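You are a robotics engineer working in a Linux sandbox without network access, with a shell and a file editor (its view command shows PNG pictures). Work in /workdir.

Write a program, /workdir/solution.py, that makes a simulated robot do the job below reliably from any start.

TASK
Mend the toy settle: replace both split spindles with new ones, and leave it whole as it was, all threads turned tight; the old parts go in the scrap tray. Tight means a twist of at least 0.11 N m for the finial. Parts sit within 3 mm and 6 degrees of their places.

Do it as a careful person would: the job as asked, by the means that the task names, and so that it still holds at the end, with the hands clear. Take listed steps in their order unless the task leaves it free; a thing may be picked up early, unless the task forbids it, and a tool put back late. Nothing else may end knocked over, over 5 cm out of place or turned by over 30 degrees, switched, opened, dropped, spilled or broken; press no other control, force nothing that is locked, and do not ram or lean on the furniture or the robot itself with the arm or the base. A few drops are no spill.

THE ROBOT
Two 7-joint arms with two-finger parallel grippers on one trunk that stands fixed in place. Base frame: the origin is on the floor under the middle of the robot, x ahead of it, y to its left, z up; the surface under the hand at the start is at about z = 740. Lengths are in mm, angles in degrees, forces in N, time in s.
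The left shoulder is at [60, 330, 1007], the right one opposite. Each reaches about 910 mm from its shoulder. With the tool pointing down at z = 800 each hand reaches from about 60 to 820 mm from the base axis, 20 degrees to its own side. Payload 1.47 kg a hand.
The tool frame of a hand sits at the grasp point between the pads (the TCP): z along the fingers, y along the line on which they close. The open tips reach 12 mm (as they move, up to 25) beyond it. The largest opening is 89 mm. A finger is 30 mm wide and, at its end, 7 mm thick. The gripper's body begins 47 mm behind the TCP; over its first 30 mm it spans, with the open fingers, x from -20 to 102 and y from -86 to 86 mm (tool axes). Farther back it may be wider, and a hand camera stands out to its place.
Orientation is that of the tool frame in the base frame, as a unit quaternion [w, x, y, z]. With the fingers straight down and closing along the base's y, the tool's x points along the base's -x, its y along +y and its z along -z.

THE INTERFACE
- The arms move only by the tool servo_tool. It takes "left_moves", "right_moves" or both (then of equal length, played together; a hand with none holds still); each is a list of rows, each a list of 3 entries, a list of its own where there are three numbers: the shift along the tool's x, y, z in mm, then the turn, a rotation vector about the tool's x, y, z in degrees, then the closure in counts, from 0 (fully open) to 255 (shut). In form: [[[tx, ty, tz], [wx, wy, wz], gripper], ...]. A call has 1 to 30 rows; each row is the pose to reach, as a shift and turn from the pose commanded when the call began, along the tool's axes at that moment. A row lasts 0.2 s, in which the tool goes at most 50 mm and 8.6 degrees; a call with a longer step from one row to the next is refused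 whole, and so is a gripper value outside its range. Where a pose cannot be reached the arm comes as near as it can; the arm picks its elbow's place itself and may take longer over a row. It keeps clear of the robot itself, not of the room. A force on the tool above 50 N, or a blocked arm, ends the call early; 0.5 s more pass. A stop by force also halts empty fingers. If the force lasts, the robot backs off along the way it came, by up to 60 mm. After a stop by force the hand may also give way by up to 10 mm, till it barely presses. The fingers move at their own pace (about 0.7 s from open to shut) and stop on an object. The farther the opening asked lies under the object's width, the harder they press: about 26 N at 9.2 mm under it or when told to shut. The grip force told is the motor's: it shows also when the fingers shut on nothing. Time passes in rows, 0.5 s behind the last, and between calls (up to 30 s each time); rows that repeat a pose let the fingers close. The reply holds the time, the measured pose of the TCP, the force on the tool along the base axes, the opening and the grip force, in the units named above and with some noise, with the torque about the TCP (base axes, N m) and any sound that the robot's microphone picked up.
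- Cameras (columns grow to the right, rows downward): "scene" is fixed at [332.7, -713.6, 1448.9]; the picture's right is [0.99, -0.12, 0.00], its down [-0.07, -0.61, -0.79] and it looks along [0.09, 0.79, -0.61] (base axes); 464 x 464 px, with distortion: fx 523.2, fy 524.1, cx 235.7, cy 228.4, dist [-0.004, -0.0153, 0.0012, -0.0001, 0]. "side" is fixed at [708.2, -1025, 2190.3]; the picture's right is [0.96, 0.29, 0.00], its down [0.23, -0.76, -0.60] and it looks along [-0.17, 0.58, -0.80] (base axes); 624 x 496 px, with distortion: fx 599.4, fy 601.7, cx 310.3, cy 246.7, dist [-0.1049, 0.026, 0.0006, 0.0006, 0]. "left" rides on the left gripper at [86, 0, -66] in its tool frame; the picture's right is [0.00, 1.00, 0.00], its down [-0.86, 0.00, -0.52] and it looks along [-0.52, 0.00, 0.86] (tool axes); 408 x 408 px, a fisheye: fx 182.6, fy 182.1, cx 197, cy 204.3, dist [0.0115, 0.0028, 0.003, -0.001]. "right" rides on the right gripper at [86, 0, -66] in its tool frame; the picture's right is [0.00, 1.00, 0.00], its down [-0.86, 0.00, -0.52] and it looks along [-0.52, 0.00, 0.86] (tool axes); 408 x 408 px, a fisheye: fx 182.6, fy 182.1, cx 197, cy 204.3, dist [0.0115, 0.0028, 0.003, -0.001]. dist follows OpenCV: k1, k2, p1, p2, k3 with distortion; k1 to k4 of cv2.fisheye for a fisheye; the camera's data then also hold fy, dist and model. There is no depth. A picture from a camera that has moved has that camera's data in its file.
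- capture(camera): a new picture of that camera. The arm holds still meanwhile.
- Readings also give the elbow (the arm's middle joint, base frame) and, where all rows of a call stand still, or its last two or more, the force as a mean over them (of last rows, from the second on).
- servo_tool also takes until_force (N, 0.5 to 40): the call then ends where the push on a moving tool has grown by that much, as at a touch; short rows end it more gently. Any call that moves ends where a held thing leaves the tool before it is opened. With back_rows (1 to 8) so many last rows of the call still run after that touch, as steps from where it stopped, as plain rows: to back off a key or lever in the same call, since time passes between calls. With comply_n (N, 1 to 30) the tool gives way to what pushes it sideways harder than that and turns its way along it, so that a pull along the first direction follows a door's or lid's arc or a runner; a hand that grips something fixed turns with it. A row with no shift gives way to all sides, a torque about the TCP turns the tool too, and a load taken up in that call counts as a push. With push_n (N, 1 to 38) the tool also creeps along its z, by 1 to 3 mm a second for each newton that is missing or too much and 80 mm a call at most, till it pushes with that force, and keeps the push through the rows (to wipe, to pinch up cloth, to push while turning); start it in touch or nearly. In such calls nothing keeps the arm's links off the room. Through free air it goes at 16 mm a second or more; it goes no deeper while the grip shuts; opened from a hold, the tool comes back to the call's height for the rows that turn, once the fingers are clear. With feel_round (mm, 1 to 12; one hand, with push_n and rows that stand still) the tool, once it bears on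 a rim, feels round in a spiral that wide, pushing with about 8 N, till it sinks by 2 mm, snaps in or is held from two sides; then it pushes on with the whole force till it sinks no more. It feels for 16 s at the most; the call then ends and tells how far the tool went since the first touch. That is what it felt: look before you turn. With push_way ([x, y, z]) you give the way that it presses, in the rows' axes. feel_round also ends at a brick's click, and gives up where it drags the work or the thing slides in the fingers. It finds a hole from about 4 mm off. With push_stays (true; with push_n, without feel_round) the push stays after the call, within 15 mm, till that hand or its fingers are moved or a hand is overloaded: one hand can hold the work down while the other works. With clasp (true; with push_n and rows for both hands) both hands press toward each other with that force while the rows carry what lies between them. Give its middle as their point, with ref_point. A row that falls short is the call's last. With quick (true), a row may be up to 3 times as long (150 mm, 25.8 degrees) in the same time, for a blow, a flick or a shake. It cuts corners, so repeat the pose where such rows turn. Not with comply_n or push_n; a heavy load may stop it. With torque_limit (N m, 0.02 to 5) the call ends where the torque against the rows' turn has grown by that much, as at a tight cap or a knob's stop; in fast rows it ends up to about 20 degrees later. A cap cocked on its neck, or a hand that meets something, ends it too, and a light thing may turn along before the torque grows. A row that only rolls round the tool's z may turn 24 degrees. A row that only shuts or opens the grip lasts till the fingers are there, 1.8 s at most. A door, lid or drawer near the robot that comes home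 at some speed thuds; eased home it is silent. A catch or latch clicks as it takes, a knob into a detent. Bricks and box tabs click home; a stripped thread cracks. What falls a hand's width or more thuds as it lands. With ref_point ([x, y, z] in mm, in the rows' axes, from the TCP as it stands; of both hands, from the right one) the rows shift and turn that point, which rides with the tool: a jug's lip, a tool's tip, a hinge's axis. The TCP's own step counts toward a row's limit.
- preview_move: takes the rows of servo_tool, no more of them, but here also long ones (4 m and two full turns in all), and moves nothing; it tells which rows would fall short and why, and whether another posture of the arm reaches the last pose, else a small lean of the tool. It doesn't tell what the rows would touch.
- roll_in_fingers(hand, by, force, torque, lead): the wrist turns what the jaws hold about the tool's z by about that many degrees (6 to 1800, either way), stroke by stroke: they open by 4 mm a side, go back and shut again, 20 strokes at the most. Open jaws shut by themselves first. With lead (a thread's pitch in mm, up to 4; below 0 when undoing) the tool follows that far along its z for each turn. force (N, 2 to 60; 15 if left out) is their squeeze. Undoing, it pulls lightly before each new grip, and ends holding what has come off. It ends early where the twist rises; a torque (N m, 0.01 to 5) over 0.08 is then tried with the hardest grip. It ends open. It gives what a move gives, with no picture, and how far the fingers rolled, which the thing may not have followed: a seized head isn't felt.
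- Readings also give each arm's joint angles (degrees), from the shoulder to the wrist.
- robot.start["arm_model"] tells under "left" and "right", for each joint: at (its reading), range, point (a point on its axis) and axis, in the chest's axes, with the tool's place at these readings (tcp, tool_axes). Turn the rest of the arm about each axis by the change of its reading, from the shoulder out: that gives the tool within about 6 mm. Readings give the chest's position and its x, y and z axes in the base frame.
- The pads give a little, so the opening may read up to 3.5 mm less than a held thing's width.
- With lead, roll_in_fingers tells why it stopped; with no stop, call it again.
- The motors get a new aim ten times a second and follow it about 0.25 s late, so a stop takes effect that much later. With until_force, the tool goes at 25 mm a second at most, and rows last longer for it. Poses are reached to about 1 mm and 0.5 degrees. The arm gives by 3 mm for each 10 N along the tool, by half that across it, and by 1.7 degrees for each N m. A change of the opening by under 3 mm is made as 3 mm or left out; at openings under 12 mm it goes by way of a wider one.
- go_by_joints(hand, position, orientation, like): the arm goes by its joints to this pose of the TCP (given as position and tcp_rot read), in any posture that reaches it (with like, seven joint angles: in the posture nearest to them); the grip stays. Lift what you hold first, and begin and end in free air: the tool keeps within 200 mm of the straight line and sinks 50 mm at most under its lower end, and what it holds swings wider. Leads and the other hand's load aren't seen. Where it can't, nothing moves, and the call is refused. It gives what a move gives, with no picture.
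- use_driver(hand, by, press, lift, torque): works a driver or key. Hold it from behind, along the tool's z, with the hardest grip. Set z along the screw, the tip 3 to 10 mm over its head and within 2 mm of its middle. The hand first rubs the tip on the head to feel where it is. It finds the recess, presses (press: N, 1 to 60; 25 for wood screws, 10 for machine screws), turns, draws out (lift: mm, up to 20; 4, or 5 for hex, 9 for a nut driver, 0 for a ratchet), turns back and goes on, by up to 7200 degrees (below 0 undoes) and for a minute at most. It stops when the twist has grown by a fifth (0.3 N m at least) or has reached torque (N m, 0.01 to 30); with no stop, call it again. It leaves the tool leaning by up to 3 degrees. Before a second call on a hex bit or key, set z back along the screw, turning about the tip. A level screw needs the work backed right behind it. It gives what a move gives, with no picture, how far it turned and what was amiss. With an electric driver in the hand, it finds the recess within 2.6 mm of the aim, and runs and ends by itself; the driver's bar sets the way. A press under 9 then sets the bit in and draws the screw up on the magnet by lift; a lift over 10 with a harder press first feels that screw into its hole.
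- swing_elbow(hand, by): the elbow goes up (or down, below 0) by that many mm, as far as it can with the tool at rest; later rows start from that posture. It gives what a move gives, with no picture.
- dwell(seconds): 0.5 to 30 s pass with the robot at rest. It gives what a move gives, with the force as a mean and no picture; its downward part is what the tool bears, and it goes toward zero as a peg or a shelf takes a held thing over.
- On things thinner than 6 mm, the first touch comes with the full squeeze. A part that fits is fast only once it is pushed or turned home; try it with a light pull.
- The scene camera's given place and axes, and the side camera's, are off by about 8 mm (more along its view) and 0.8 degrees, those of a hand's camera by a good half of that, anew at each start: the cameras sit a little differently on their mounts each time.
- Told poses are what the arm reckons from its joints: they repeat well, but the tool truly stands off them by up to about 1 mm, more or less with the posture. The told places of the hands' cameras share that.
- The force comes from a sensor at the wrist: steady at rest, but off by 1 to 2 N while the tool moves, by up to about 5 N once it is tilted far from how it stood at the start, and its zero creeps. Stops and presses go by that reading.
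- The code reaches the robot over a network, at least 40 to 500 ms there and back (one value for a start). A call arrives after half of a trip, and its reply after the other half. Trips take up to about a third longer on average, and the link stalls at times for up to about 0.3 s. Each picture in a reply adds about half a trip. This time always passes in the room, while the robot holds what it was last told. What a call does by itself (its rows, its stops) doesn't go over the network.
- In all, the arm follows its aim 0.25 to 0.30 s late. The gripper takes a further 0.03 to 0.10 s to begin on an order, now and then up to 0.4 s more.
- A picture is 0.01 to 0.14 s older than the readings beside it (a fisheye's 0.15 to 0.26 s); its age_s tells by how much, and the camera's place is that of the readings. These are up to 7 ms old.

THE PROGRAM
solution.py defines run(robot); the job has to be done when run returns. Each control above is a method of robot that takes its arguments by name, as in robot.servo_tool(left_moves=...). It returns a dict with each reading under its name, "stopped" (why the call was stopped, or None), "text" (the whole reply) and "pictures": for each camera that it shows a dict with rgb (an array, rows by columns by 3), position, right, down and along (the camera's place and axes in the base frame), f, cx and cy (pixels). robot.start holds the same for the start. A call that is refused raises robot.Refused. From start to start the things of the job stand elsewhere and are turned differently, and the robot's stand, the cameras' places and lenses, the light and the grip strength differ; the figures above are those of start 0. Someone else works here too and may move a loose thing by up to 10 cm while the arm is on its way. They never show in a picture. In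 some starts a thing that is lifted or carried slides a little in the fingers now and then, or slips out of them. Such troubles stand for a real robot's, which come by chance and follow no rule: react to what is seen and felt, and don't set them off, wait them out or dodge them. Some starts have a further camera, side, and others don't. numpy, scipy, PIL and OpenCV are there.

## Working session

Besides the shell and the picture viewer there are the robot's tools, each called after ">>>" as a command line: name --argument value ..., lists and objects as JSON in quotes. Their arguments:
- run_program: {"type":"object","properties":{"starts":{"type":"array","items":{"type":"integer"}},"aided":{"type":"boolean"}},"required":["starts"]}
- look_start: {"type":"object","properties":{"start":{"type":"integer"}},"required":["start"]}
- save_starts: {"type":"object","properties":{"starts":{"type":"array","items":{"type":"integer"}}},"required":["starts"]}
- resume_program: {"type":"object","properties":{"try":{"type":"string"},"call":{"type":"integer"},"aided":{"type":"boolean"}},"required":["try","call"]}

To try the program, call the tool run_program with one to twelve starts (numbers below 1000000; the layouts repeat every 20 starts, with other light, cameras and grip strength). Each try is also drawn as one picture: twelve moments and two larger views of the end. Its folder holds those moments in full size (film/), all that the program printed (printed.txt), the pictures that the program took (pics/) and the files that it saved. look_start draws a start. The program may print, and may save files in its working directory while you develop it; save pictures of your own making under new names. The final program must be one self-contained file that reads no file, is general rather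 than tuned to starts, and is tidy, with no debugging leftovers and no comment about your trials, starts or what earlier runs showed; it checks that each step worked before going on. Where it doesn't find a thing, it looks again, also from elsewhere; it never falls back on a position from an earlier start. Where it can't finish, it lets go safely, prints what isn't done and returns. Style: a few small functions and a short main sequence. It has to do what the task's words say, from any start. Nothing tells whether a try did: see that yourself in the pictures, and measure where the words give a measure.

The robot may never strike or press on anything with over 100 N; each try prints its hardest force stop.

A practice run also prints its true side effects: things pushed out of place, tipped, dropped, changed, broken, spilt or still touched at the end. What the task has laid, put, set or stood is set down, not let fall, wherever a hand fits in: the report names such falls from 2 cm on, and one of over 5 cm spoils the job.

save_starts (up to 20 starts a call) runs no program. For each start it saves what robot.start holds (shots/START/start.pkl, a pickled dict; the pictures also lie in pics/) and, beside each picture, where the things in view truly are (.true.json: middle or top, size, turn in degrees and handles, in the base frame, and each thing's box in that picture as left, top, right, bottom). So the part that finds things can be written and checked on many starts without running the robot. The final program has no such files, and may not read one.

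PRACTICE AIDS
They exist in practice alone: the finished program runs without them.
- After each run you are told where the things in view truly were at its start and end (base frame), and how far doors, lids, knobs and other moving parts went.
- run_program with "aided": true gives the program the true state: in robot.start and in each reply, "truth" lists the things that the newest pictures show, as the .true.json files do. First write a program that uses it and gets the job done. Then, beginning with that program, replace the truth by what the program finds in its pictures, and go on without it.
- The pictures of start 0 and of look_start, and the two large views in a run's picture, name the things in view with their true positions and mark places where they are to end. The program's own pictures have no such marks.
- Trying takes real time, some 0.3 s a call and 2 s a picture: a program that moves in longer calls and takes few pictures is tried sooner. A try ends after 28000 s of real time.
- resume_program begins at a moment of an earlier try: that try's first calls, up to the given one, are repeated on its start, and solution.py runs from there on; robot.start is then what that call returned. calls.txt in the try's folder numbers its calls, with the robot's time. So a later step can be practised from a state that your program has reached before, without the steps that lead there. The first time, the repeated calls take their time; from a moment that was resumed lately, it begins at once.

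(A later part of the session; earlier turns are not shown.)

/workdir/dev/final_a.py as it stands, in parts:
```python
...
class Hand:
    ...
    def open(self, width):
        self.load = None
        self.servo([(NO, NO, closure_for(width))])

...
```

View /workdir/runs/033_start150/film.png

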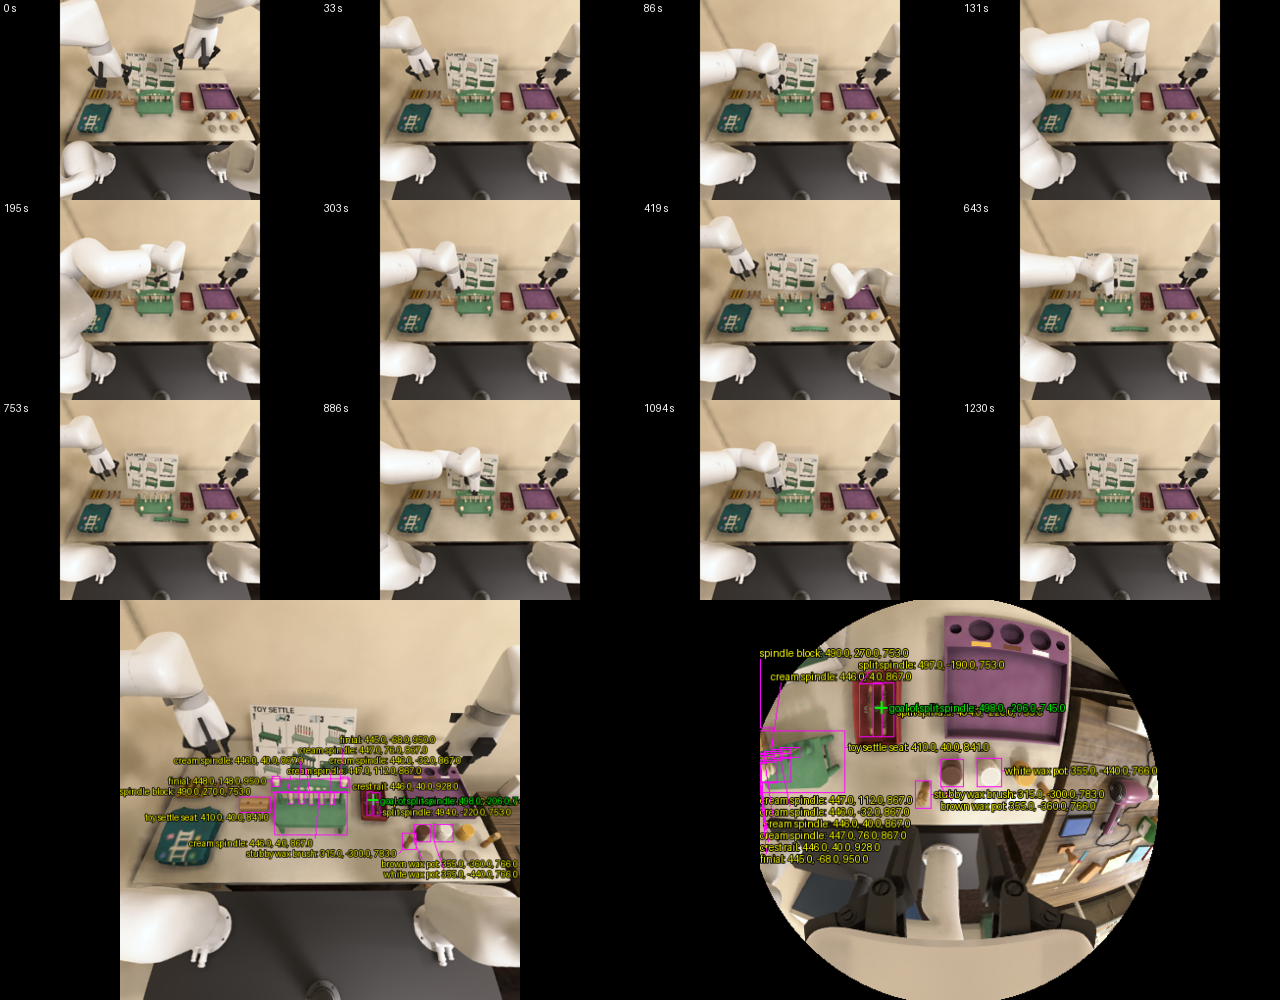

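View /workdir/runs/033_start146/film.png

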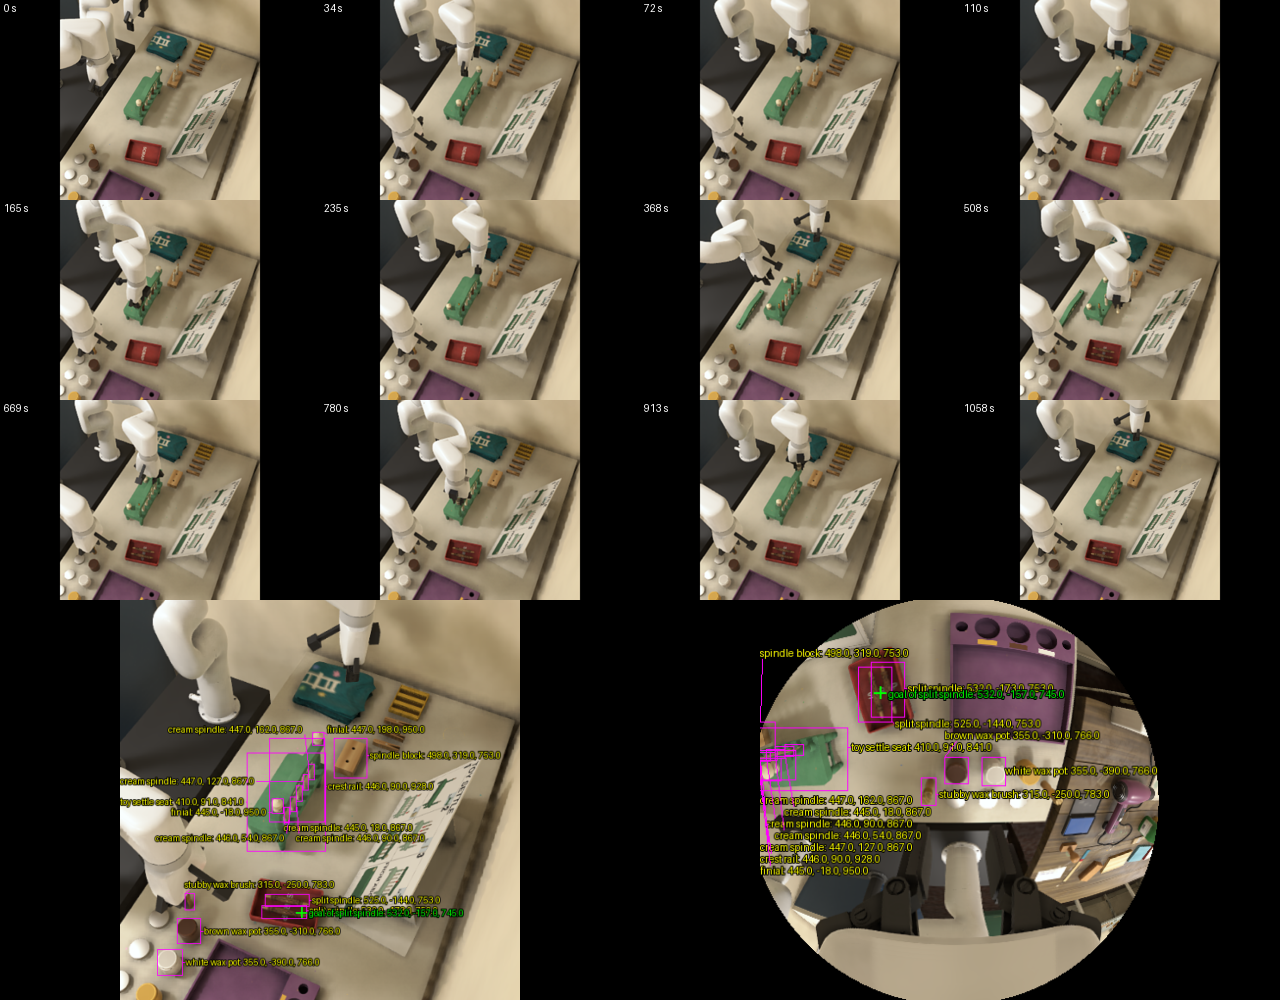

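```bash
cd /workdir && sed -n 700,1394p solution.py
```

```text
    def yaw(self):
        return heading(self.pose[1])

    def seen_in(self, view):
        yaws = self.yaw() + np.arange(-80, 81, 10)
        patch = (self.shape[0].paint, *self.size, 0)
        guesses = [pose for _, pose in candidates([view], [patch], self.height, self.pose[0], self.span, yaws)]
        slack = FLAT if view.hand.mount.any() else (30, 30, 10, 0, 0, 10)
        fits = [fit(self.shape, guess, [view], slack) for guess in [self.pose] + guesses]
        pose, share = max(fits, key=lambda result: result[1])
        if share >= self.least:
            self.pose, self.span = (vec(*pose[0][:2], TABLE), pose[1]), 160
        return share >= self.least

    def confirm(self, view, shape=None):
        """Makes sure from close by that the thing is still where it was seen."""
        pose, share = fit(shape or self.shape, self.pose, [view], FLAT)
        shift, spin = compose(inverse(self.pose), pose)
        if share < 0.8 * self.least or np.linalg.norm(shift) > 5 or abs(heading(spin)) > 2.5:
            raise Trouble(f"the {self.name} has moved")
        return pose


def find(hand, thing):
    """Looks for a thing from where the hand is, then from other places."""
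    place = hand.aim[0]
    for shift in (None, (0, 0, 50), (-60, 70, 100), (-60, -70, 100), (50, 0, 100)):
        if shift:
            hand.travel((*(place + shift)[:2], max(place[2], CARRY) + shift[2]))
        view = hand.look()
        if thing.seen_in(view):
            return view
    raise Trouble(f"the {thing.name} is not to be found", thing.part)


def hover(hand, thing, spot, yaw, pitch=0.0):
    """Brings the hand over a spot of a thing, turned by yaw against it, and follows the thing if it has been moved."""
    for _ in range(4):
        place = thing.at(*spot)
        hand.travel(place, attitude(thing.yaw() + yaw, pitch))
        view = find(hand, thing)
        if np.linalg.norm(thing.at(*spot) - place) < 12:
            if np.linalg.norm(hand.aim[0] - place) > 12:
                hand.travel(thing.at(*spot))
            return view
    raise Trouble(f"the {thing.name} does not stay in one place")


def calibrate(hand, settle):
    """Finds how the hand's camera sits on its mount, from four views all round the settle."""
    hand.mount, views = np.zeros(6), []
    place = settle.at(BACK - 20, 20 * hand.sign, 280)
    for quarter in range(4):
        (hand.go if quarter else hand.travel)(place, attitude(hand.bearing(place) + hand.sign * (45 + 90 * quarter)))
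        views.append(hand.look())
    for _ in range(2):
        settle.pose, _ = fit(SETTLE, settle.pose, views, FLAT, WIDE, calibrate=True)
    singles = [fit(SETTLE, settle.pose, [view], FLAT) for view in views]
    if not all(share > 0.35 and np.linalg.norm(pose[0] - settle.pose[0]) < 1.2 for pose, share in singles):
        hand.mount = np.zeros(6)
        find(hand, settle)
        raise Trouble(f"the {hand.side} camera's pictures of the settle do not agree")


def spindles(view, settle):
    """What stands in each hole of the back: "split" (brown), "sound" (cream) or None (the green seat shows)."""
    patch = list(itertools.product((-2, 0, 2), range(104, 112)))
    points = np.array([[settle.at(BACK - 3, y + aside, z) for aside, z in patch] for y in HOLES])
    colour = view.sample(view.rgb, points)
    tints = np.log(np.median(colour[..., 0] / (colour[..., 1] + 1e-3), axis=1))
    return {y: "split" if red > 0.13 else "sound" if red > -0.2 else None for y, red in zip(HOLES, tints)}


# ---------------------------------------------------------------- handling

STROKE = 282.0  # one turn of the wrist
PITCH, THREAD = 1.0, 1900.0  # the finial's thread: its lead, and the least turn that runs it down
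TIGHT = 0.15  # the twist to reach, with a margin over the 0.11 that is asked
HOLD = 29.0  # the TCP's height over the foot of a finial in the fingers


def grip(hand, part, pose, thinner=3, thicker=3):
    """Shuts on a part that is at this pose."""
    if not -thinner < hand.shut() - part.width < thicker:
        hand.open(hand.read("gripper_width") + 14)
        raise Trouble(f"the fingers did not close on the {part.name}")
    hand.hold(part, pose)


def set_down(hand, place, axes=None):
    """Lowers what the hand holds till it bears on something, with the TCP near this place, and lets go."""
    hand.travel(place + 25 * UP, axes)
    if not hand.touch(-45 * UP):
        raise Trouble("nothing was felt to set the part on")
    hand.open(hand.load.opening)


def draw_out(hand, place, axes, drag):
    """Presses the shut fingertips on a part at this pose, and draws it along the table."""
    hand.travel(vec(*place[:2], TABLE + 260) + drag, axes)
    hand.ease(place + drag + 7 * UP)
    hand.ease(place + 7 * UP)
    if hand.touch(-15 * UP, step=1):
        hand.servo(hand.rows_to(hand.aim[0] + drag, axes, 3), push_n=4, push_way=(-UP @ axes).tolist())
    hand.shift(20 * UP + drag / 2)


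def screw(hand, angle, **options):
    """Shuts on a finial and turns it, following its thread; positive is clockwise."""
    angles = np.linspace(0, angle, int(np.ceil(abs(angle) / 23.5)) + 1)
    stopped = hand.servo([((0, 0, PITCH * a / 360), (0, 0, a), SHUT) for a in angles], **options)
    if abs(hand.read("gripper_width") - 25) > 3:
        raise Trouble("the finial is not in the fingers")
    return stopped


def swing(hand, angle):
    """Opens and rolls to a new hold; returns the upward force that the free hand reads."""
    angles = np.linspace(0, angle, int(np.ceil(abs(angle) / 23.5)) + 1)
    hand.load = None
    hand.servo([(NO, (0, 0, a), closure_for(38)) for a in angles])
    return hand.read("ft_force")[2]


def on_thread(hand, free):
    """Pulls lightly at the finial in the fingers."""
    hand.shift(3.5 * UP)
    held = hand.rest() < free - 1.4
    if held:
        hand.shift(-3.5 * UP)
    return held


def feel_in(hand, place, aside, depth):
    """Touches down beside a hole or stud to learn its level, then at it and in rings round it till the part sinks."""
    hand.ease(place + aside + 15 * UP)
    if not hand.touch(-25 * UP, step=1):
        raise Trouble("nothing was felt under the part")
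    top = hand.height()
    rings = [(0, 0)] + [(1.8, a) for a in range(0, 360, 60)] + [(3.4, a) for a in range(0, 360, 30)]
    for radius, angle in rings:
        hand.go((*hand.aim[0][:2], top + 5))
        hand.go(vec(*place[:2], top + 5) + turn([0, 0, angle]) @ (radius, 0, 0))
        hand.touch(-(9 + 1.5 * depth) * UP, step=1)
        if hand.height() > top - depth:
            hand.press(7)
        if hand.height() < top - depth:
            return
        top = max(top, hand.height())
    raise Trouble("the part does not go into its place")


def tighten(hand, free):
    """Turns the finial in the fingers on in small steps till the wrist feels enough twist."""
    twists = [0.0]
    for _ in range(15):
        hand.servo([(NO, (0, 0, 4))] * 2)
        twists.append(hand.read("ft_torque")[2] - free)
        if min(twists[-2:]) >= TIGHT:
            return
    if np.mean(twists[-4:]) < TIGHT - 0.025:
        raise Trouble("the finial does not get tight")


# ---------------------------------------------------------------- the job
# Places are given in the settle's own frame: x toward its back, y along it, z up from the table.

RAIL_WAY = (-145, -100, 22), (-140, -50, 50), (0, 0, 215), (BACK, 0, 215)  # from the table to over the studs
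FREE_SPOT = (-150, 92)  # where a part is laid to take it anew
FINIAL_SPOTS = {-POST: (-33, -92), POST: (-33, 92)}  # where the finials wait on the seat
TOO_FAR_BACK = -27  # beyond this the rail is in the way of a hand that comes straight down to the seat
LOOKOUTS = {"left": ((-60, 0, 90), (-130, 100, 270), (70, 190, 270), (60, 60, 270), (90, -40, 270)),
            "right": ((-110, -150, 90), (0, -150, 90), (90, -60, 90), (70, -250, 90))}


class Job:
    def __init__(self, robot):
        self.robot = robot
        self.hands = self.left, self.right = Hand(robot, "left"), Hand(robot, "right")
        self.settle = Thing("settle", SETTLE, SEAT_TOP, (110, 250), 0.25, (450, 0), span=350)
        self.tray = self.block = self.rail = None
        self.split, self.parked, self.pulled = [], set(), set()

    def survey(self):
        find(self.left, self.settle)
        self.stand_by(self.left)
        self.attempt(calibrate, self.right, self.settle)
        self.stand_by(self.right)
        self.tray = Thing("scrap tray", TRAY, 30, (160, 100), 0.62, self.right.aim[0] + (120, 100, 0))
        find(self.right, self.tray)
        self.attempt(calibrate, self.left, self.settle)
        self.split = self.attempt(self.split_spindles)

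    def take_apart(self):
        self.attempt(self.loosen_finials)
        for y in (-POST, POST):
            self.attempt(self.take_off_finial, y)
        self.attempt(self.take_off_rail)

    def scrap_spindles(self):
        for y, lane in zip(self.split, (-16, 16)):
            self.attempt(self.scrap_spindle, y, lane)
        self.attempt(self.stand_by, self.right)

    def fit_spindles(self):
        for y, along in zip(self.split, (25, -25)):
            self.attempt(self.fit_spindle, y, along)

    def put_together(self):
        self.attempt(self.put_on_rail)
        for y in (-POST, POST):
            self.attempt(self.put_on_finial, y)

    def finish(self):
        self.attempt(self.tighten_finials)
        self.attempt(self.check_spindles)
        self.attempt(self.stand_by, self.left)

    # ------------------------------------------------------------ getting out of trouble

    def attempt(self, step, *arguments):
        """Does a step; where it goes wrong, draws back, fetches what has gone astray and takes the step up again."""
        failure = astray = None
        for _ in range(8):
            try:
                if failure:
                    self.draw_back()
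                if astray:
                    self.retrieve(astray)
                    astray = None
                return step(*arguments)
            except (Trouble, self.robot.Refused) as why:
                print(f"Setback: {why}.")
                failure, astray = why, astray or getattr(why, "astray", None)
        raise failure

    def draw_back(self):
        for hand in self.hands:
            if hand.closure == SHUT and not hand.load:
                hand.open(hand.read("gripper_width") + 14)
        for hand in self.hands:
            hand.rise()

    def clear_hands(self):
        """Takes both hands out of the way; whatever they hold is set on the free table in front of the settle."""
        for hand in sorted(self.hands, key=lambda hand: bool(hand.load)):
            if hand.load:
                hand.travel(self.settle.at(*FREE_SPOT, 130), attitude(self.settle.yaw() + 180 - 90 * hand.sign))
                hand.touch(-125 * UP, step=5)
                hand.open(hand.load.opening)
                hand.shift(130 * UP)
            hand.open(60)
            self.stand_by(hand)

    def let_go(self):
        try:
            self.draw_back()
            self.clear_hands()
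        except (Trouble, self.robot.Refused) as why:
            print(f"The hands may not be clear: {why}.")

    def stand_by(self, hand):
        place = self.settle.pose[0] + ((56, 260, 320) if hand is self.left else (0, -400, 320))
        hand.travel(place, attitude(30 if hand is self.left else -180))

    def yaw_from(self, hand, x, y, turned):
        """The yaw against the settle at which the wrist, over this spot, stands so far into its range."""
        return hand.bearing(self.settle.at(x, y, 0)) + turned - self.settle.yaw()

    # ------------------------------------------------------------ looking

    def inspect(self):
        view = hover(self.left, self.settle, (-15, 10, 280), self.yaw_from(self.left, -15, 10, 30))
        return spindles(view, self.settle)

    def split_spindles(self):
        split = [y for y, kind in self.inspect().items() if kind == "split"]
        if len(split) != 2:
            raise Trouble(f"{len(split)} split spindles were seen instead of two")
        return split

    def check_spindles(self):
        self.stand_by(self.right)
        if set(self.inspect().values()) != {"sound"}:
            raise Trouble("not all spindles are seen to be sound")

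    # ------------------------------------------------------------ finials

    def take_both_finials(self, lead):
        """A finial in each hand, so that either hand keeps the settle from turning along with the other.

        Returns the twist that each wrist reads while it is free.
        """
        settle, free = self.settle, []
        for hand in self.hands:
            hand.open(40)
            hover(hand, settle, (BACK, POST * hand.sign, 265), lead - 90 * hand.sign)
            hand.ease(settle.at(BACK, POST * hand.sign, FINIAL_FOOT + HOLD))
            settle.confirm(hand.look())
            free.append(hand.read("ft_torque")[2])
        for hand in self.hands:
            screw(hand, 0)
        return free

    def loosen_finials(self):
        self.take_both_finials(-20)
        for hand in self.hands:
            hand.servo([(NO, (0, 0, -angle)) for angle in range(5, 41, 5)])
        self.draw_back()
        self.stand_by(self.right)

    def tighten_finials(self):
        for hand, free in zip(self.hands, self.take_both_finials(25)):
            tighten(hand, free)
        self.draw_back()

    def take_off_finial(self, y):
        hand, settle, spot = self.left, self.settle, FINIAL_SPOTS[y]
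        if not hand.load:
            hand.open(40)
            hover(hand, settle, (BACK, y, 265), self.yaw_from(hand, BACK, y, 39))
            hand.ease(settle.at(BACK, y, FINIAL_FOOT + HOLD))
            settle.confirm(hand.look())
            free = hand.rest()
            for count in range(12):
                screw(hand, -STROKE)
                if count >= 6 and not on_thread(hand, free):
                    break
                free = swing(hand, STROKE)
            else:
                raise Trouble("the finial does not come off")
            hand.hold(FINIAL, (hand.aim[0] - HOLD * UP, np.eye(3)))
            hand.ease(hand.aim[0] + 25 * UP)
        hover(hand, settle, (*spot, 260), max(0, self.yaw_from(hand, *spot, 20)))
        set_down(hand, settle.at(*spot, SEAT_TOP + HOLD))
        hand.shift(40 * UP)
        self.standing_finial(spot)
        self.parked.add(spot)

    def standing_finial(self, spot):
        """Where a finial stands on the seat, seen from just above it."""
        guess = self.settle.at(*spot, SEAT_TOP), np.eye(3)
        pose, share = fit(KNOB, guess, [self.left.look()], (8, 8, 0, 0, 0, 0), WIDE)
        if share < 0.5:
            raise Trouble("the finial does not stand in its place", FINIAL)
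        return pose

    def take_finial(self, spot):
        hand, settle = self.left, self.settle
        hand.open(FINIAL.opening)
        hover(hand, settle, (*spot, 265), max(0, self.yaw_from(hand, *spot, 20)))
        hand.ease(settle.at(*spot, 160))
< truncated lines 354-386 >
... hand, settle = self.left, self.settle
        if settle.shape is SETTLE:
            hand.open(45)
            hover(hand, settle, (BACK, 0, 270), 90)
            hand.ease(settle.at(BACK, 0, RAIL_FOOT + 34), attitude(settle.yaw() + 90))
            settle.pose = settle.confirm(hand.look())
            grip(hand, RAIL, (settle.at(BACK, 0, RAIL_FOOT), settle.pose[1]))
            settle.shape = SEAT
            hand.ease(hand.aim[0] + 45 * UP)
        if hand.load:
            for spot in RAIL_WAY[-2:0:-1]:
                hand.go(*hand.holding(settle.at(*spot), settle.pose[1]))
            self.park_rail(hand)
        self.stand_by(hand)

    def park_rail(self, hand):
        settle = self.settle
        self.lay_down(hand)
        self.rail = Thing("rail", LOOSE_RAIL, 33, (24, 250), 0.6, settle.at(*RAIL_WAY[0]), settle.yaw(), 160, RAIL)
        hand.shift(110 * UP)
        find(hand, self.rail)

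    def take_rail(self):
        hand, settle, rail = self.left, self.settle, self.rail
        hand.open(45)
        settle.seen_in(hover(hand, rail, (0, 0, 265), 90))
        if np.any(np.abs(settle.local(rail.pose[0]) - RAIL_WAY[0]) > (12, 40, 30)):
            raise Trouble("the rail has been moved", RAIL)
        hand.go(rail.at(0, 0, 120), attitude(rail.yaw() + 90))
        rail.pose = rail.confirm(hand.look())
        hand.ease(rail.at(0, 0, 34))
        rail.pose = rail.confirm(hand.look())
        grip(hand, RAIL, rail.pose)
        hand.shift(22 * UP)

    def see_held_rail(self, view):
        pose, _ = fit(LOOSE_RAIL, compose(view.tool, self.left.held), [view], (2, 5, 6, 5, 1, 1), WIDE)
        self.left.held = compose(inverse(view.tool), pose)

    def onto_studs(self, dx, dy):
        """Lowers the held rail till the studs are just inside it; False if one end of it comes to rest instead."""
        hand, settle = self.left, self.settle
        hand.go(*hand.holding(settle.at(*RAIL_WAY[3]), settle.pose[1]))
        view = hand.look()
        settle.pose = settle.confirm(view, SEAT_FRONT)
        self.see_held_rail(view)
        hand.ease(*hand.holding(settle.at(BACK + dx, dy, STUD_TOP + 6), settle.pose[1]))
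        free = vec(*hand.read("ft_torque"))
        return not hand.touch(-10 * UP, step=1) and abs((hand.read("ft_torque") - free) @ settle.pose[1][:, 0]) < 0.1

    def put_on_rail(self):
        hand, settle = self.left, self.settle
        if hand.load:
            self.see_held_rail(hover(hand, settle, (-130, 0, 250), 90))
        else:
            self.take_rail()
            hand.go(*hand.holding(settle.at(*RAIL_WAY[1]), settle.pose[1]))
            self.see_held_rail(hand.look())
        hand.go(*hand.holding(settle.at(*RAIL_WAY[2]), settle.pose[1]))
        free = hand.rest()
        if not any(self.onto_studs(*aside) for aside in ((0, 0), (1.2, 0), (-1.2, 0), (0, 1.2), (0, -1.2))):
            raise Trouble("the rail does not go over the studs")
        seated = hand.holding(settle.at(BACK, 0, RAIL_FOOT), settle.pose[1])[0][2]
        hand.touch((seated - 5 - hand.aim[0][2]) * UP, force=4)
        if hand.height() < seated + 10:
            hand.press(6)
        if hand.height() > seated + 3:
            hand.shift(25 * UP, step=5)
            if hand.rest() < free - 2:
                hand.shift(-25 * UP, step=5)
                hand.open(45)
            raise Trouble("the rail does not go down")
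        hand.open(45)
        hand.go((*hand.aim[0][:2], 1010))
        settle.shape, self.rail = SETTLE, None

    # ------------------------------------------------------------ spindles

    def pull_spindle(self, y):
        hand, settle = self.right, self.settle
        hand.open(OLD_SPINDLE.opening)
        hover(hand, settle, (-30, y, 260), 180, -20)
        axes = attitude(settle.yaw() + 180, -62)
        hand.travel(settle.at(BACK, y, 147) - 60 * axes[:, 2], axes)
        settle.confirm(hand.look())
        hand.ease(settle.at(BACK, y, 132) - 12 * axes[:, 2])
        grip(hand, OLD_SPINDLE, (settle.at(BACK, y, SEAT_TOP - TENON), settle.pose[1]))
        self.pulled.add(y)
        hand.ease(hand.aim[0] + 22 * UP)
        hand.go(settle.at(-12, y, 205), attitude(settle.yaw() + 180, -45))
        hand.go(settle.at(-20, -190, 170), attitude(settle.yaw() + 180, -10))

    def scrap_spindle(self, y, lane):
        hand, tray = self.right, self.tray
        if y not in self.pulled:
            self.pull_spindle(y)
        if hand.load:
            hover(hand, tray, (-30, 0, 190), 180, 10)
            hand.go(tray.at(0, lane, 130))
            tray.pose = tray.confirm(hand.look())
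            set_down(hand, tray.at(0, lane, 36))
        for spot in ((-30, lane, 270), (-30, 45, 200), (-30, -45, 200)):
            view = hover(hand, tray, spot, 180)
            if sum(map(self.in_tray, OLD_SPINDLE.sightings([view], tray.pose[0], 5.5, 70))) >= len(self.pulled):
                return
        raise Trouble("the split spindle does not lie in the tray", OLD_SPINDLE)

    def in_tray(self, pose):
        """Whether a spindle lies in the tray with both its ends."""
        ends = self.tray.local(pose[0] + np.outer((8, SPINDLE_LENGTH - 8), pose[1][:, 2]))
        return bool(np.all(np.abs(ends) < (80, 50, 30)))

    def take_new_spindle(self, along):
        hand, settle = self.left, self.settle
        hand.open(36)
        if self.block is None:
            self.block = Thing("spindle block", BLOCK, 26, (56, 110), 0.42, settle.at(60, 240, 0), settle.yaw())
            hand.travel(self.block.at(0, 0, 300), attitude(settle.yaw() + 285))
            settle.seen_in(find(hand, self.block))
        block = self.block
        for height in (270, 165):
            hover(hand, block, (0, along, height), 285)
        hand.ease(block.at(0, along, 100))
        block.confirm(hand.look())
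        grip(hand, NEW_SPINDLE, (block.at(0, along, 11), block.pose[1]))
        hand.ease(hand.aim[0] + 22 * UP)
        hand.go((*hand.aim[0][:2], TABLE + 225))

    def fit_spindle(self, y, along):
        hand, settle = self.left, self.settle
        if not hand.load:
            self.take_new_spindle(along)
        hover(hand, settle, (120, 165, 225), 285)
        axes = hand.aim[1]
        hand.go(settle.at(120, y, 205), within=20)
        hand.ease(settle.at(BACK, y, 197), axes)
        settle.pose = settle.confirm(hand.look())
        feel_in(hand, settle.at(BACK, y, 177), settle.pose[1] @ (-8, 0, 0), 10)
        hand.press(7)
        hand.open(28)
        hand.go((*hand.aim[0][:2], 1005), step=20)
        if self.inspect()[y] != "sound":
            raise Trouble("the new spindle does not stand in its hole", NEW_SPINDLE)

    # ------------------------------------------------------------ parts that have gone astray

    def retrieve(self, part):
        """Gets a stray part back to where its step can go on: the rail to its spot, any other into its hand."""
        if part is FINIAL:
            return self.take_finial(self.bring_forward(self.search(part)))
        if part is RAIL:
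            self.rail = None
        for _ in range(5):
            pose = self.search(part)
            hand, tool, opening, drag, square = self.best_way(part, pose)
            hand.open(opening)
            if drag.any():
                draw_out(hand, *tool, drag)
                continue
            self.pick_up(hand, *tool, part, pose)
            upturned = part is RAIL and pose[1][2, 2] < 0.7
            if square or part is RAIL and not upturned:
                break
            self.lay_down(hand)
        else:
            raise Trouble(f"the {part.name} cannot be taken squarely")
        if part is NEW_SPINDLE or upturned:
            hand = self.pass_over()
        if part is NEW_SPINDLE:
            hand.travel(self.settle.at(-100, 190, 225), attitude(self.settle.yaw() + 285))
        if part is RAIL:
            self.park_rail(hand)
            self.stand_by(hand)

    def bring_forward(self, pose):
        """Returns a finial's spot on the seat; if the rail hinders a grip from above, it is first moved aslant."""
        hand, settle = self.left, self.settle
        x, y, _ = settle.local(pose[0])
        if x > TOO_FAR_BACK:
            x, axes = FINIAL_SPOTS[POST][0], attitude(settle.yaw(), 35)
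            place = pose[0] + 21 * UP + axes @ (5, 0, -16)
            hand.open(38)
            hand.travel(place - 60 * axes[:, 2], axes)
            hand.ease(place)
            grip(hand, FINIAL, pose)
            hand.ease(hand.aim[0] + 6 * UP)
            hand.ease(*hand.holding(settle.at(x, y, SEAT_TOP + 6), pose[1]))
            hand.touch(-15 * UP, step=1)
            hand.open(38)
            hand.shift(60 * UP)
        return x, y

    def search(self, part):
        """Looks all round the settle with both cameras, if need be a second time and from other sides."""
        settle, views = self.settle, []
        self.clear_hands()
        for again in (False, True):
            for hand in self.hands:
                for count, (x, y, yaw) in enumerate(LOOKOUTS[hand.side]):
                    axes = attitude(settle.yaw() + (180 if again else yaw))
                    (hand.go if count else hand.travel)(settle.at(x - 40 * again, y, 260), axes)
                    views.append(hand.look())
                self.stand_by(hand)
            if not again:
                settle.seen_in(views[0])
            for view in views if part is RAIL else ():
                view.blank("green", settle.pose[0] + SEAT_BODY @ settle.pose[1].T)
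            if part is FINIAL:
                poses = [pose for pose in part.sightings(views, settle.pose[0], SEAT_TOP, 110)
                         if all(np.linalg.norm(pose[0] - settle.at(*spot, SEAT_TOP)) > 12 for spot in self.parked)]
            else:
                poses = [pose for pose in part.sightings(views, settle.pose[0]) if not self.in_tray(pose)]
            if poses:
                return poses[0]
        raise Trouble(f"the {part.name} is not to be found")

    def clearance(self, points):
        """How near these points of a hand come to the table and to the things on it."""
        settle = self.settle
        blocks = [(settle, (0, 0, 78), (55, 125, 10)), (settle, NO, (44, 120, 68)),
                  (settle, (BACK, 0, 0), (8, 116, STUD_TOP)), (self.tray, NO, (80, 50, 30)),
                  (self.rail, NO, (12, 125, 40)), (self.block, NO, (28, 55, 26)), (self.block, NO, (8, 33, 120))]
        blocks += [(settle, (*spot, SEAT_TOP), (13, 13, 32)) for spot in self.parked]
        gaps = [np.max(np.abs(thing.local(points) - middle) - half, axis=1).min()
                for thing, middle, half in blocks if thing]
        return min(*gaps, points[TIPS:, 2].min() - TABLE)

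    def outreach(self, points):
        """How far a hand's body reaches out low behind or beside the settle, where other things may stand."""
        x, y, z = self.settle.local(points[2 * TIPS:]).T
        return max(np.max(x - z) - 150, np.max(-y - z) - 230, 0)

    def best_way(self, part, pose):
        """The least awkward way to get at a lying part that is clear and in reach.

        Returns the hand, the tool's pose, the opening, the drag, and whether it is the right hand with a square grip.
        """
        ways = []
        for awkward, (place, axes), opening, drag in part.ways(pose):
            room = place + gripper_points(opening) @ axes.T
            gap = min(self.clearance(room), *(self.clearance(room + drag + lift * UP) for lift in (0, 20, 40, 60)))
            if gap > 1:
                cost = awkward + 10 / gap + self.outreach(room) / 15
                ways.append((cost + 3, self.left, (place, axes), opening, drag, False))
                if self.settle.local(place)[1] < FREE_SPOT[1] + 35:
                    ways.append((cost, self.right, (place, axes), opening, drag, not awkward))
        for _, hand, (place, axes), *rest in sorted(ways, key=first):
            wound_up = abs(wrap(lean_and_yaw(axes)[1] - hand.bearing(place))) < (60 if part is RAIL else 15)
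            if not wound_up and all(hand.posture(vec(*place[:2], z), axes) is not None for z in (place[2], CARRY + 20)):
                return hand, (place, axes), *rest
        raise Trouble(f"no hand can get at the {part.name}")

    def pick_up(self, hand, place, axes, part, pose):
        hand.travel((*place[:2], TABLE + 260), axes)
        hand.ease(place + 25 * UP)
        if hand.touch(-25 * UP, step=1):
            hand.shift(2 * UP)
        grip(hand, part, pose, 8, 20)
        hand.ease(hand.aim[0] + 20 * UP)
        if part is not RAIL or self.settle.local(place)[0] > -55:
            hand.rise(TABLE + 260)

    def lay_down(self, hand):
        """Lays the held part on the table in front of the settle, lengthwise with it."""
        settle, lying = self.settle, hand.load.lying(compose(hand.pose(), hand.held))
        tool = compose(inverse(lying), hand.pose())
        spot = RAIL_WAY[0][:2] if hand.load is RAIL else FREE_SPOT
        leans_across = hand.load is not RAIL and tool[1][1, 2] * hand.sign > 0.1
        hand.shift(settle.pose[1] @ (spot[0] - settle.local(lying[0])[0], 0, 0))
        set_down(hand, *compose((settle.at(*spot, 17), turn([0, 0, settle.yaw() + 180 * leans_across])), tool))

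    def pass_over(self):
        """The right hand tips its part upright, and the left takes it from above; returns the left."""
        giver, taker, part = self.right, self.left, self.right.load
        place, yaw = self.settle.at(-150, -40, 220), self.settle.yaw() + 110
        roll = -90 if part is RAIL else 0
        flip = part is RAIL and giver.held[1][1, 2] > 0
        giver.travel(place)
        giver.go(place, attitude(yaw - roll))
        giver.go(place, attitude(yaw, 90) @ turn([0, 0, roll]))
        if flip:
            giver.roll(180)
        pose = compose(giver.pose(), giver.held)
        axes = attitude(yaw + 90 if flip else yaw - 90)
        place = pose[0] + pose[1] @ part.middle + (30 * axes[:, 0] + 14 * UP if part is RAIL else 34.5 * UP)
        taker.open(part.opening + 10)
        taker.travel(place + 80 * UP, axes)
        taker.ease(place)
        grip(taker, part, pose, 3, 20)
        giver.open(part.opening)
        giver.shift(-70 * giver.aim[1][:, 2])
        self.stand_by(giver)
        return taker


def run(robot):
    job = Job(robot)
    steps = [("finding the split spindles", job.survey),
             ("taking the settle apart", job.take_apart),
             ("putting the split spindles in the tray", job.scrap_spindles),
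             ("fitting the new spindles", job.fit_spindles),
             ("putting the rail and the finials back", job.put_together),
             ("tightening the finials", job.finish)]
    for count, (_, step) in enumerate(steps):
        try:
            step()
        except (Trouble, robot.Refused) as why:
            print(f"Stopped: {why}. Not done: {', '.join(map(first, steps[count:]))}.")
            return job.let_go()
    print("The settle is mended.")
```

```bash
cd /workdir/runs/033_start150 && ls && ls pics | grep png | tr '\n' ' ' && echo && awk '{ for(i=1;i<=NF;i++) if ($i ~ /^[0-9.]+$/) {}; print }' calls.txt | sed -n 290,345p | cut -c1-200
```

```text
calls.txt
film
film.png
pics
printed.txt
solution.py
000_left.png 000_right.png 000_scene.png 000_side.png 002_left.png 009_right.png 014_right.png 019_right.png 024_right.png 031_right.png 036_left.png 041_left.png 046_left.png 051_left.png 057_left.png 065_left.png 069_left.png 075_right.png 079_right.png 099_left.png 103_left.png 136_left.png 144_left.png 150_left.png 154_left.png 185_left.png 193_left.png 199_left.png 202_left.png 216_left.png 224_right.png 230_right.png 240_right.png 243_right.png 252_right.png 258_right.png 263_right.png 273_right.png 276_right.png 285_right.png 294_left.png 298_left.png 302_left.png 305_left.png 312_left.png 316_left.png 331_left.png 337_left.png 342_left.png 345_left.png 351_left.png 355_left.png 371_left.png 378_left.png 381_left.png 384_left.png 390_left.png 395_left.png 406_left.png 410_left.png 413_left.png 416_left.png 419_left.png 427_right.png 430_right.png 433_right.png 436_right.png 454_right.png 463_left.png 466_left.png 469_left.png 474_left.png 479_left.png 493_left.png 496_left.png 504_left.png 538_left.png 541_left.png 551_left.png 584_left.png 588_left.png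 593_right.png 596_right.png 631_left.png 
290 604.8 s dwell
291 605.2 s capture
292 606.7 s servo_tool
293 608.3 s servo_tool
294 609.8 s dwell
295 610.2 s capture
296 614.3 s servo_tool
297 615.8 s dwell
298 616.3 s capture
299 618.4 s servo_tool
300 620.4 s servo_tool
301 623.2 s servo_tool
302 625.4 s servo_tool
303 626.9 s dwell
304 627.3 s capture
305 630.5 s servo_tool
306 634.9 s servo_tool
307 636.3 s dwell
308 636.8 s capture
309 638.4 s servo_tool
310 643.2 s servo_tool
311 644.9 s servo_tool
312 646.5 s servo_tool
313 649.8 s servo_tool
314 651.6 s servo_tool
315 653.4 s servo_tool
316 655.2 s servo_tool
317 657.4 s servo_tool
318 658.6 s servo_tool
319 660.0 s servo_tool
320 666.8 s go_by_joints
321 668.2 s servo_tool
322 669.7 s dwell
323 670.1 s capture
324 672.0 s servo_tool
325 673.4 s servo_tool
326 677.0 s go_by_joints
327 678.4 s servo_tool
328 679.8 s dwell
329 680.4 s capture
330 682.9 s servo_tool
331 684.3 s dwell
332 684.8 s capture
333 689.6 s servo_tool
334 691.2 s dwell
335 691.6 s capture
336 694.9 s servo_tool
337 696.1 s servo_tool
338 697.3 s servo_tool
339 698.7 s servo_tool
340 700.2 s dwell
341 700.7 s capture
342 702.5 s servo_tool
343 703.9 s go_by_joints
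344 705.5 s servo_tool
345 707.0 s dwell
```

```bash
cd /workdir/runs/033_start150 && python3 -c "
from PIL import Image, ImageDraw
n=['371_left','378_left','381_left','384_left','390_left','395_left']
W=Image.new('RGB',(408*3,408*2))
for i,k in enumerate(n):
    im=Image.open('pics/%s.png'%k).convert('RGB'); ImageDraw.Draw(im).text((4,4),k,fill='yellow'); W.paste(im,(408*(i%3),408*(i//3)))
W.save('/workdir/v/b.png')"
```

```text
(no output)
```

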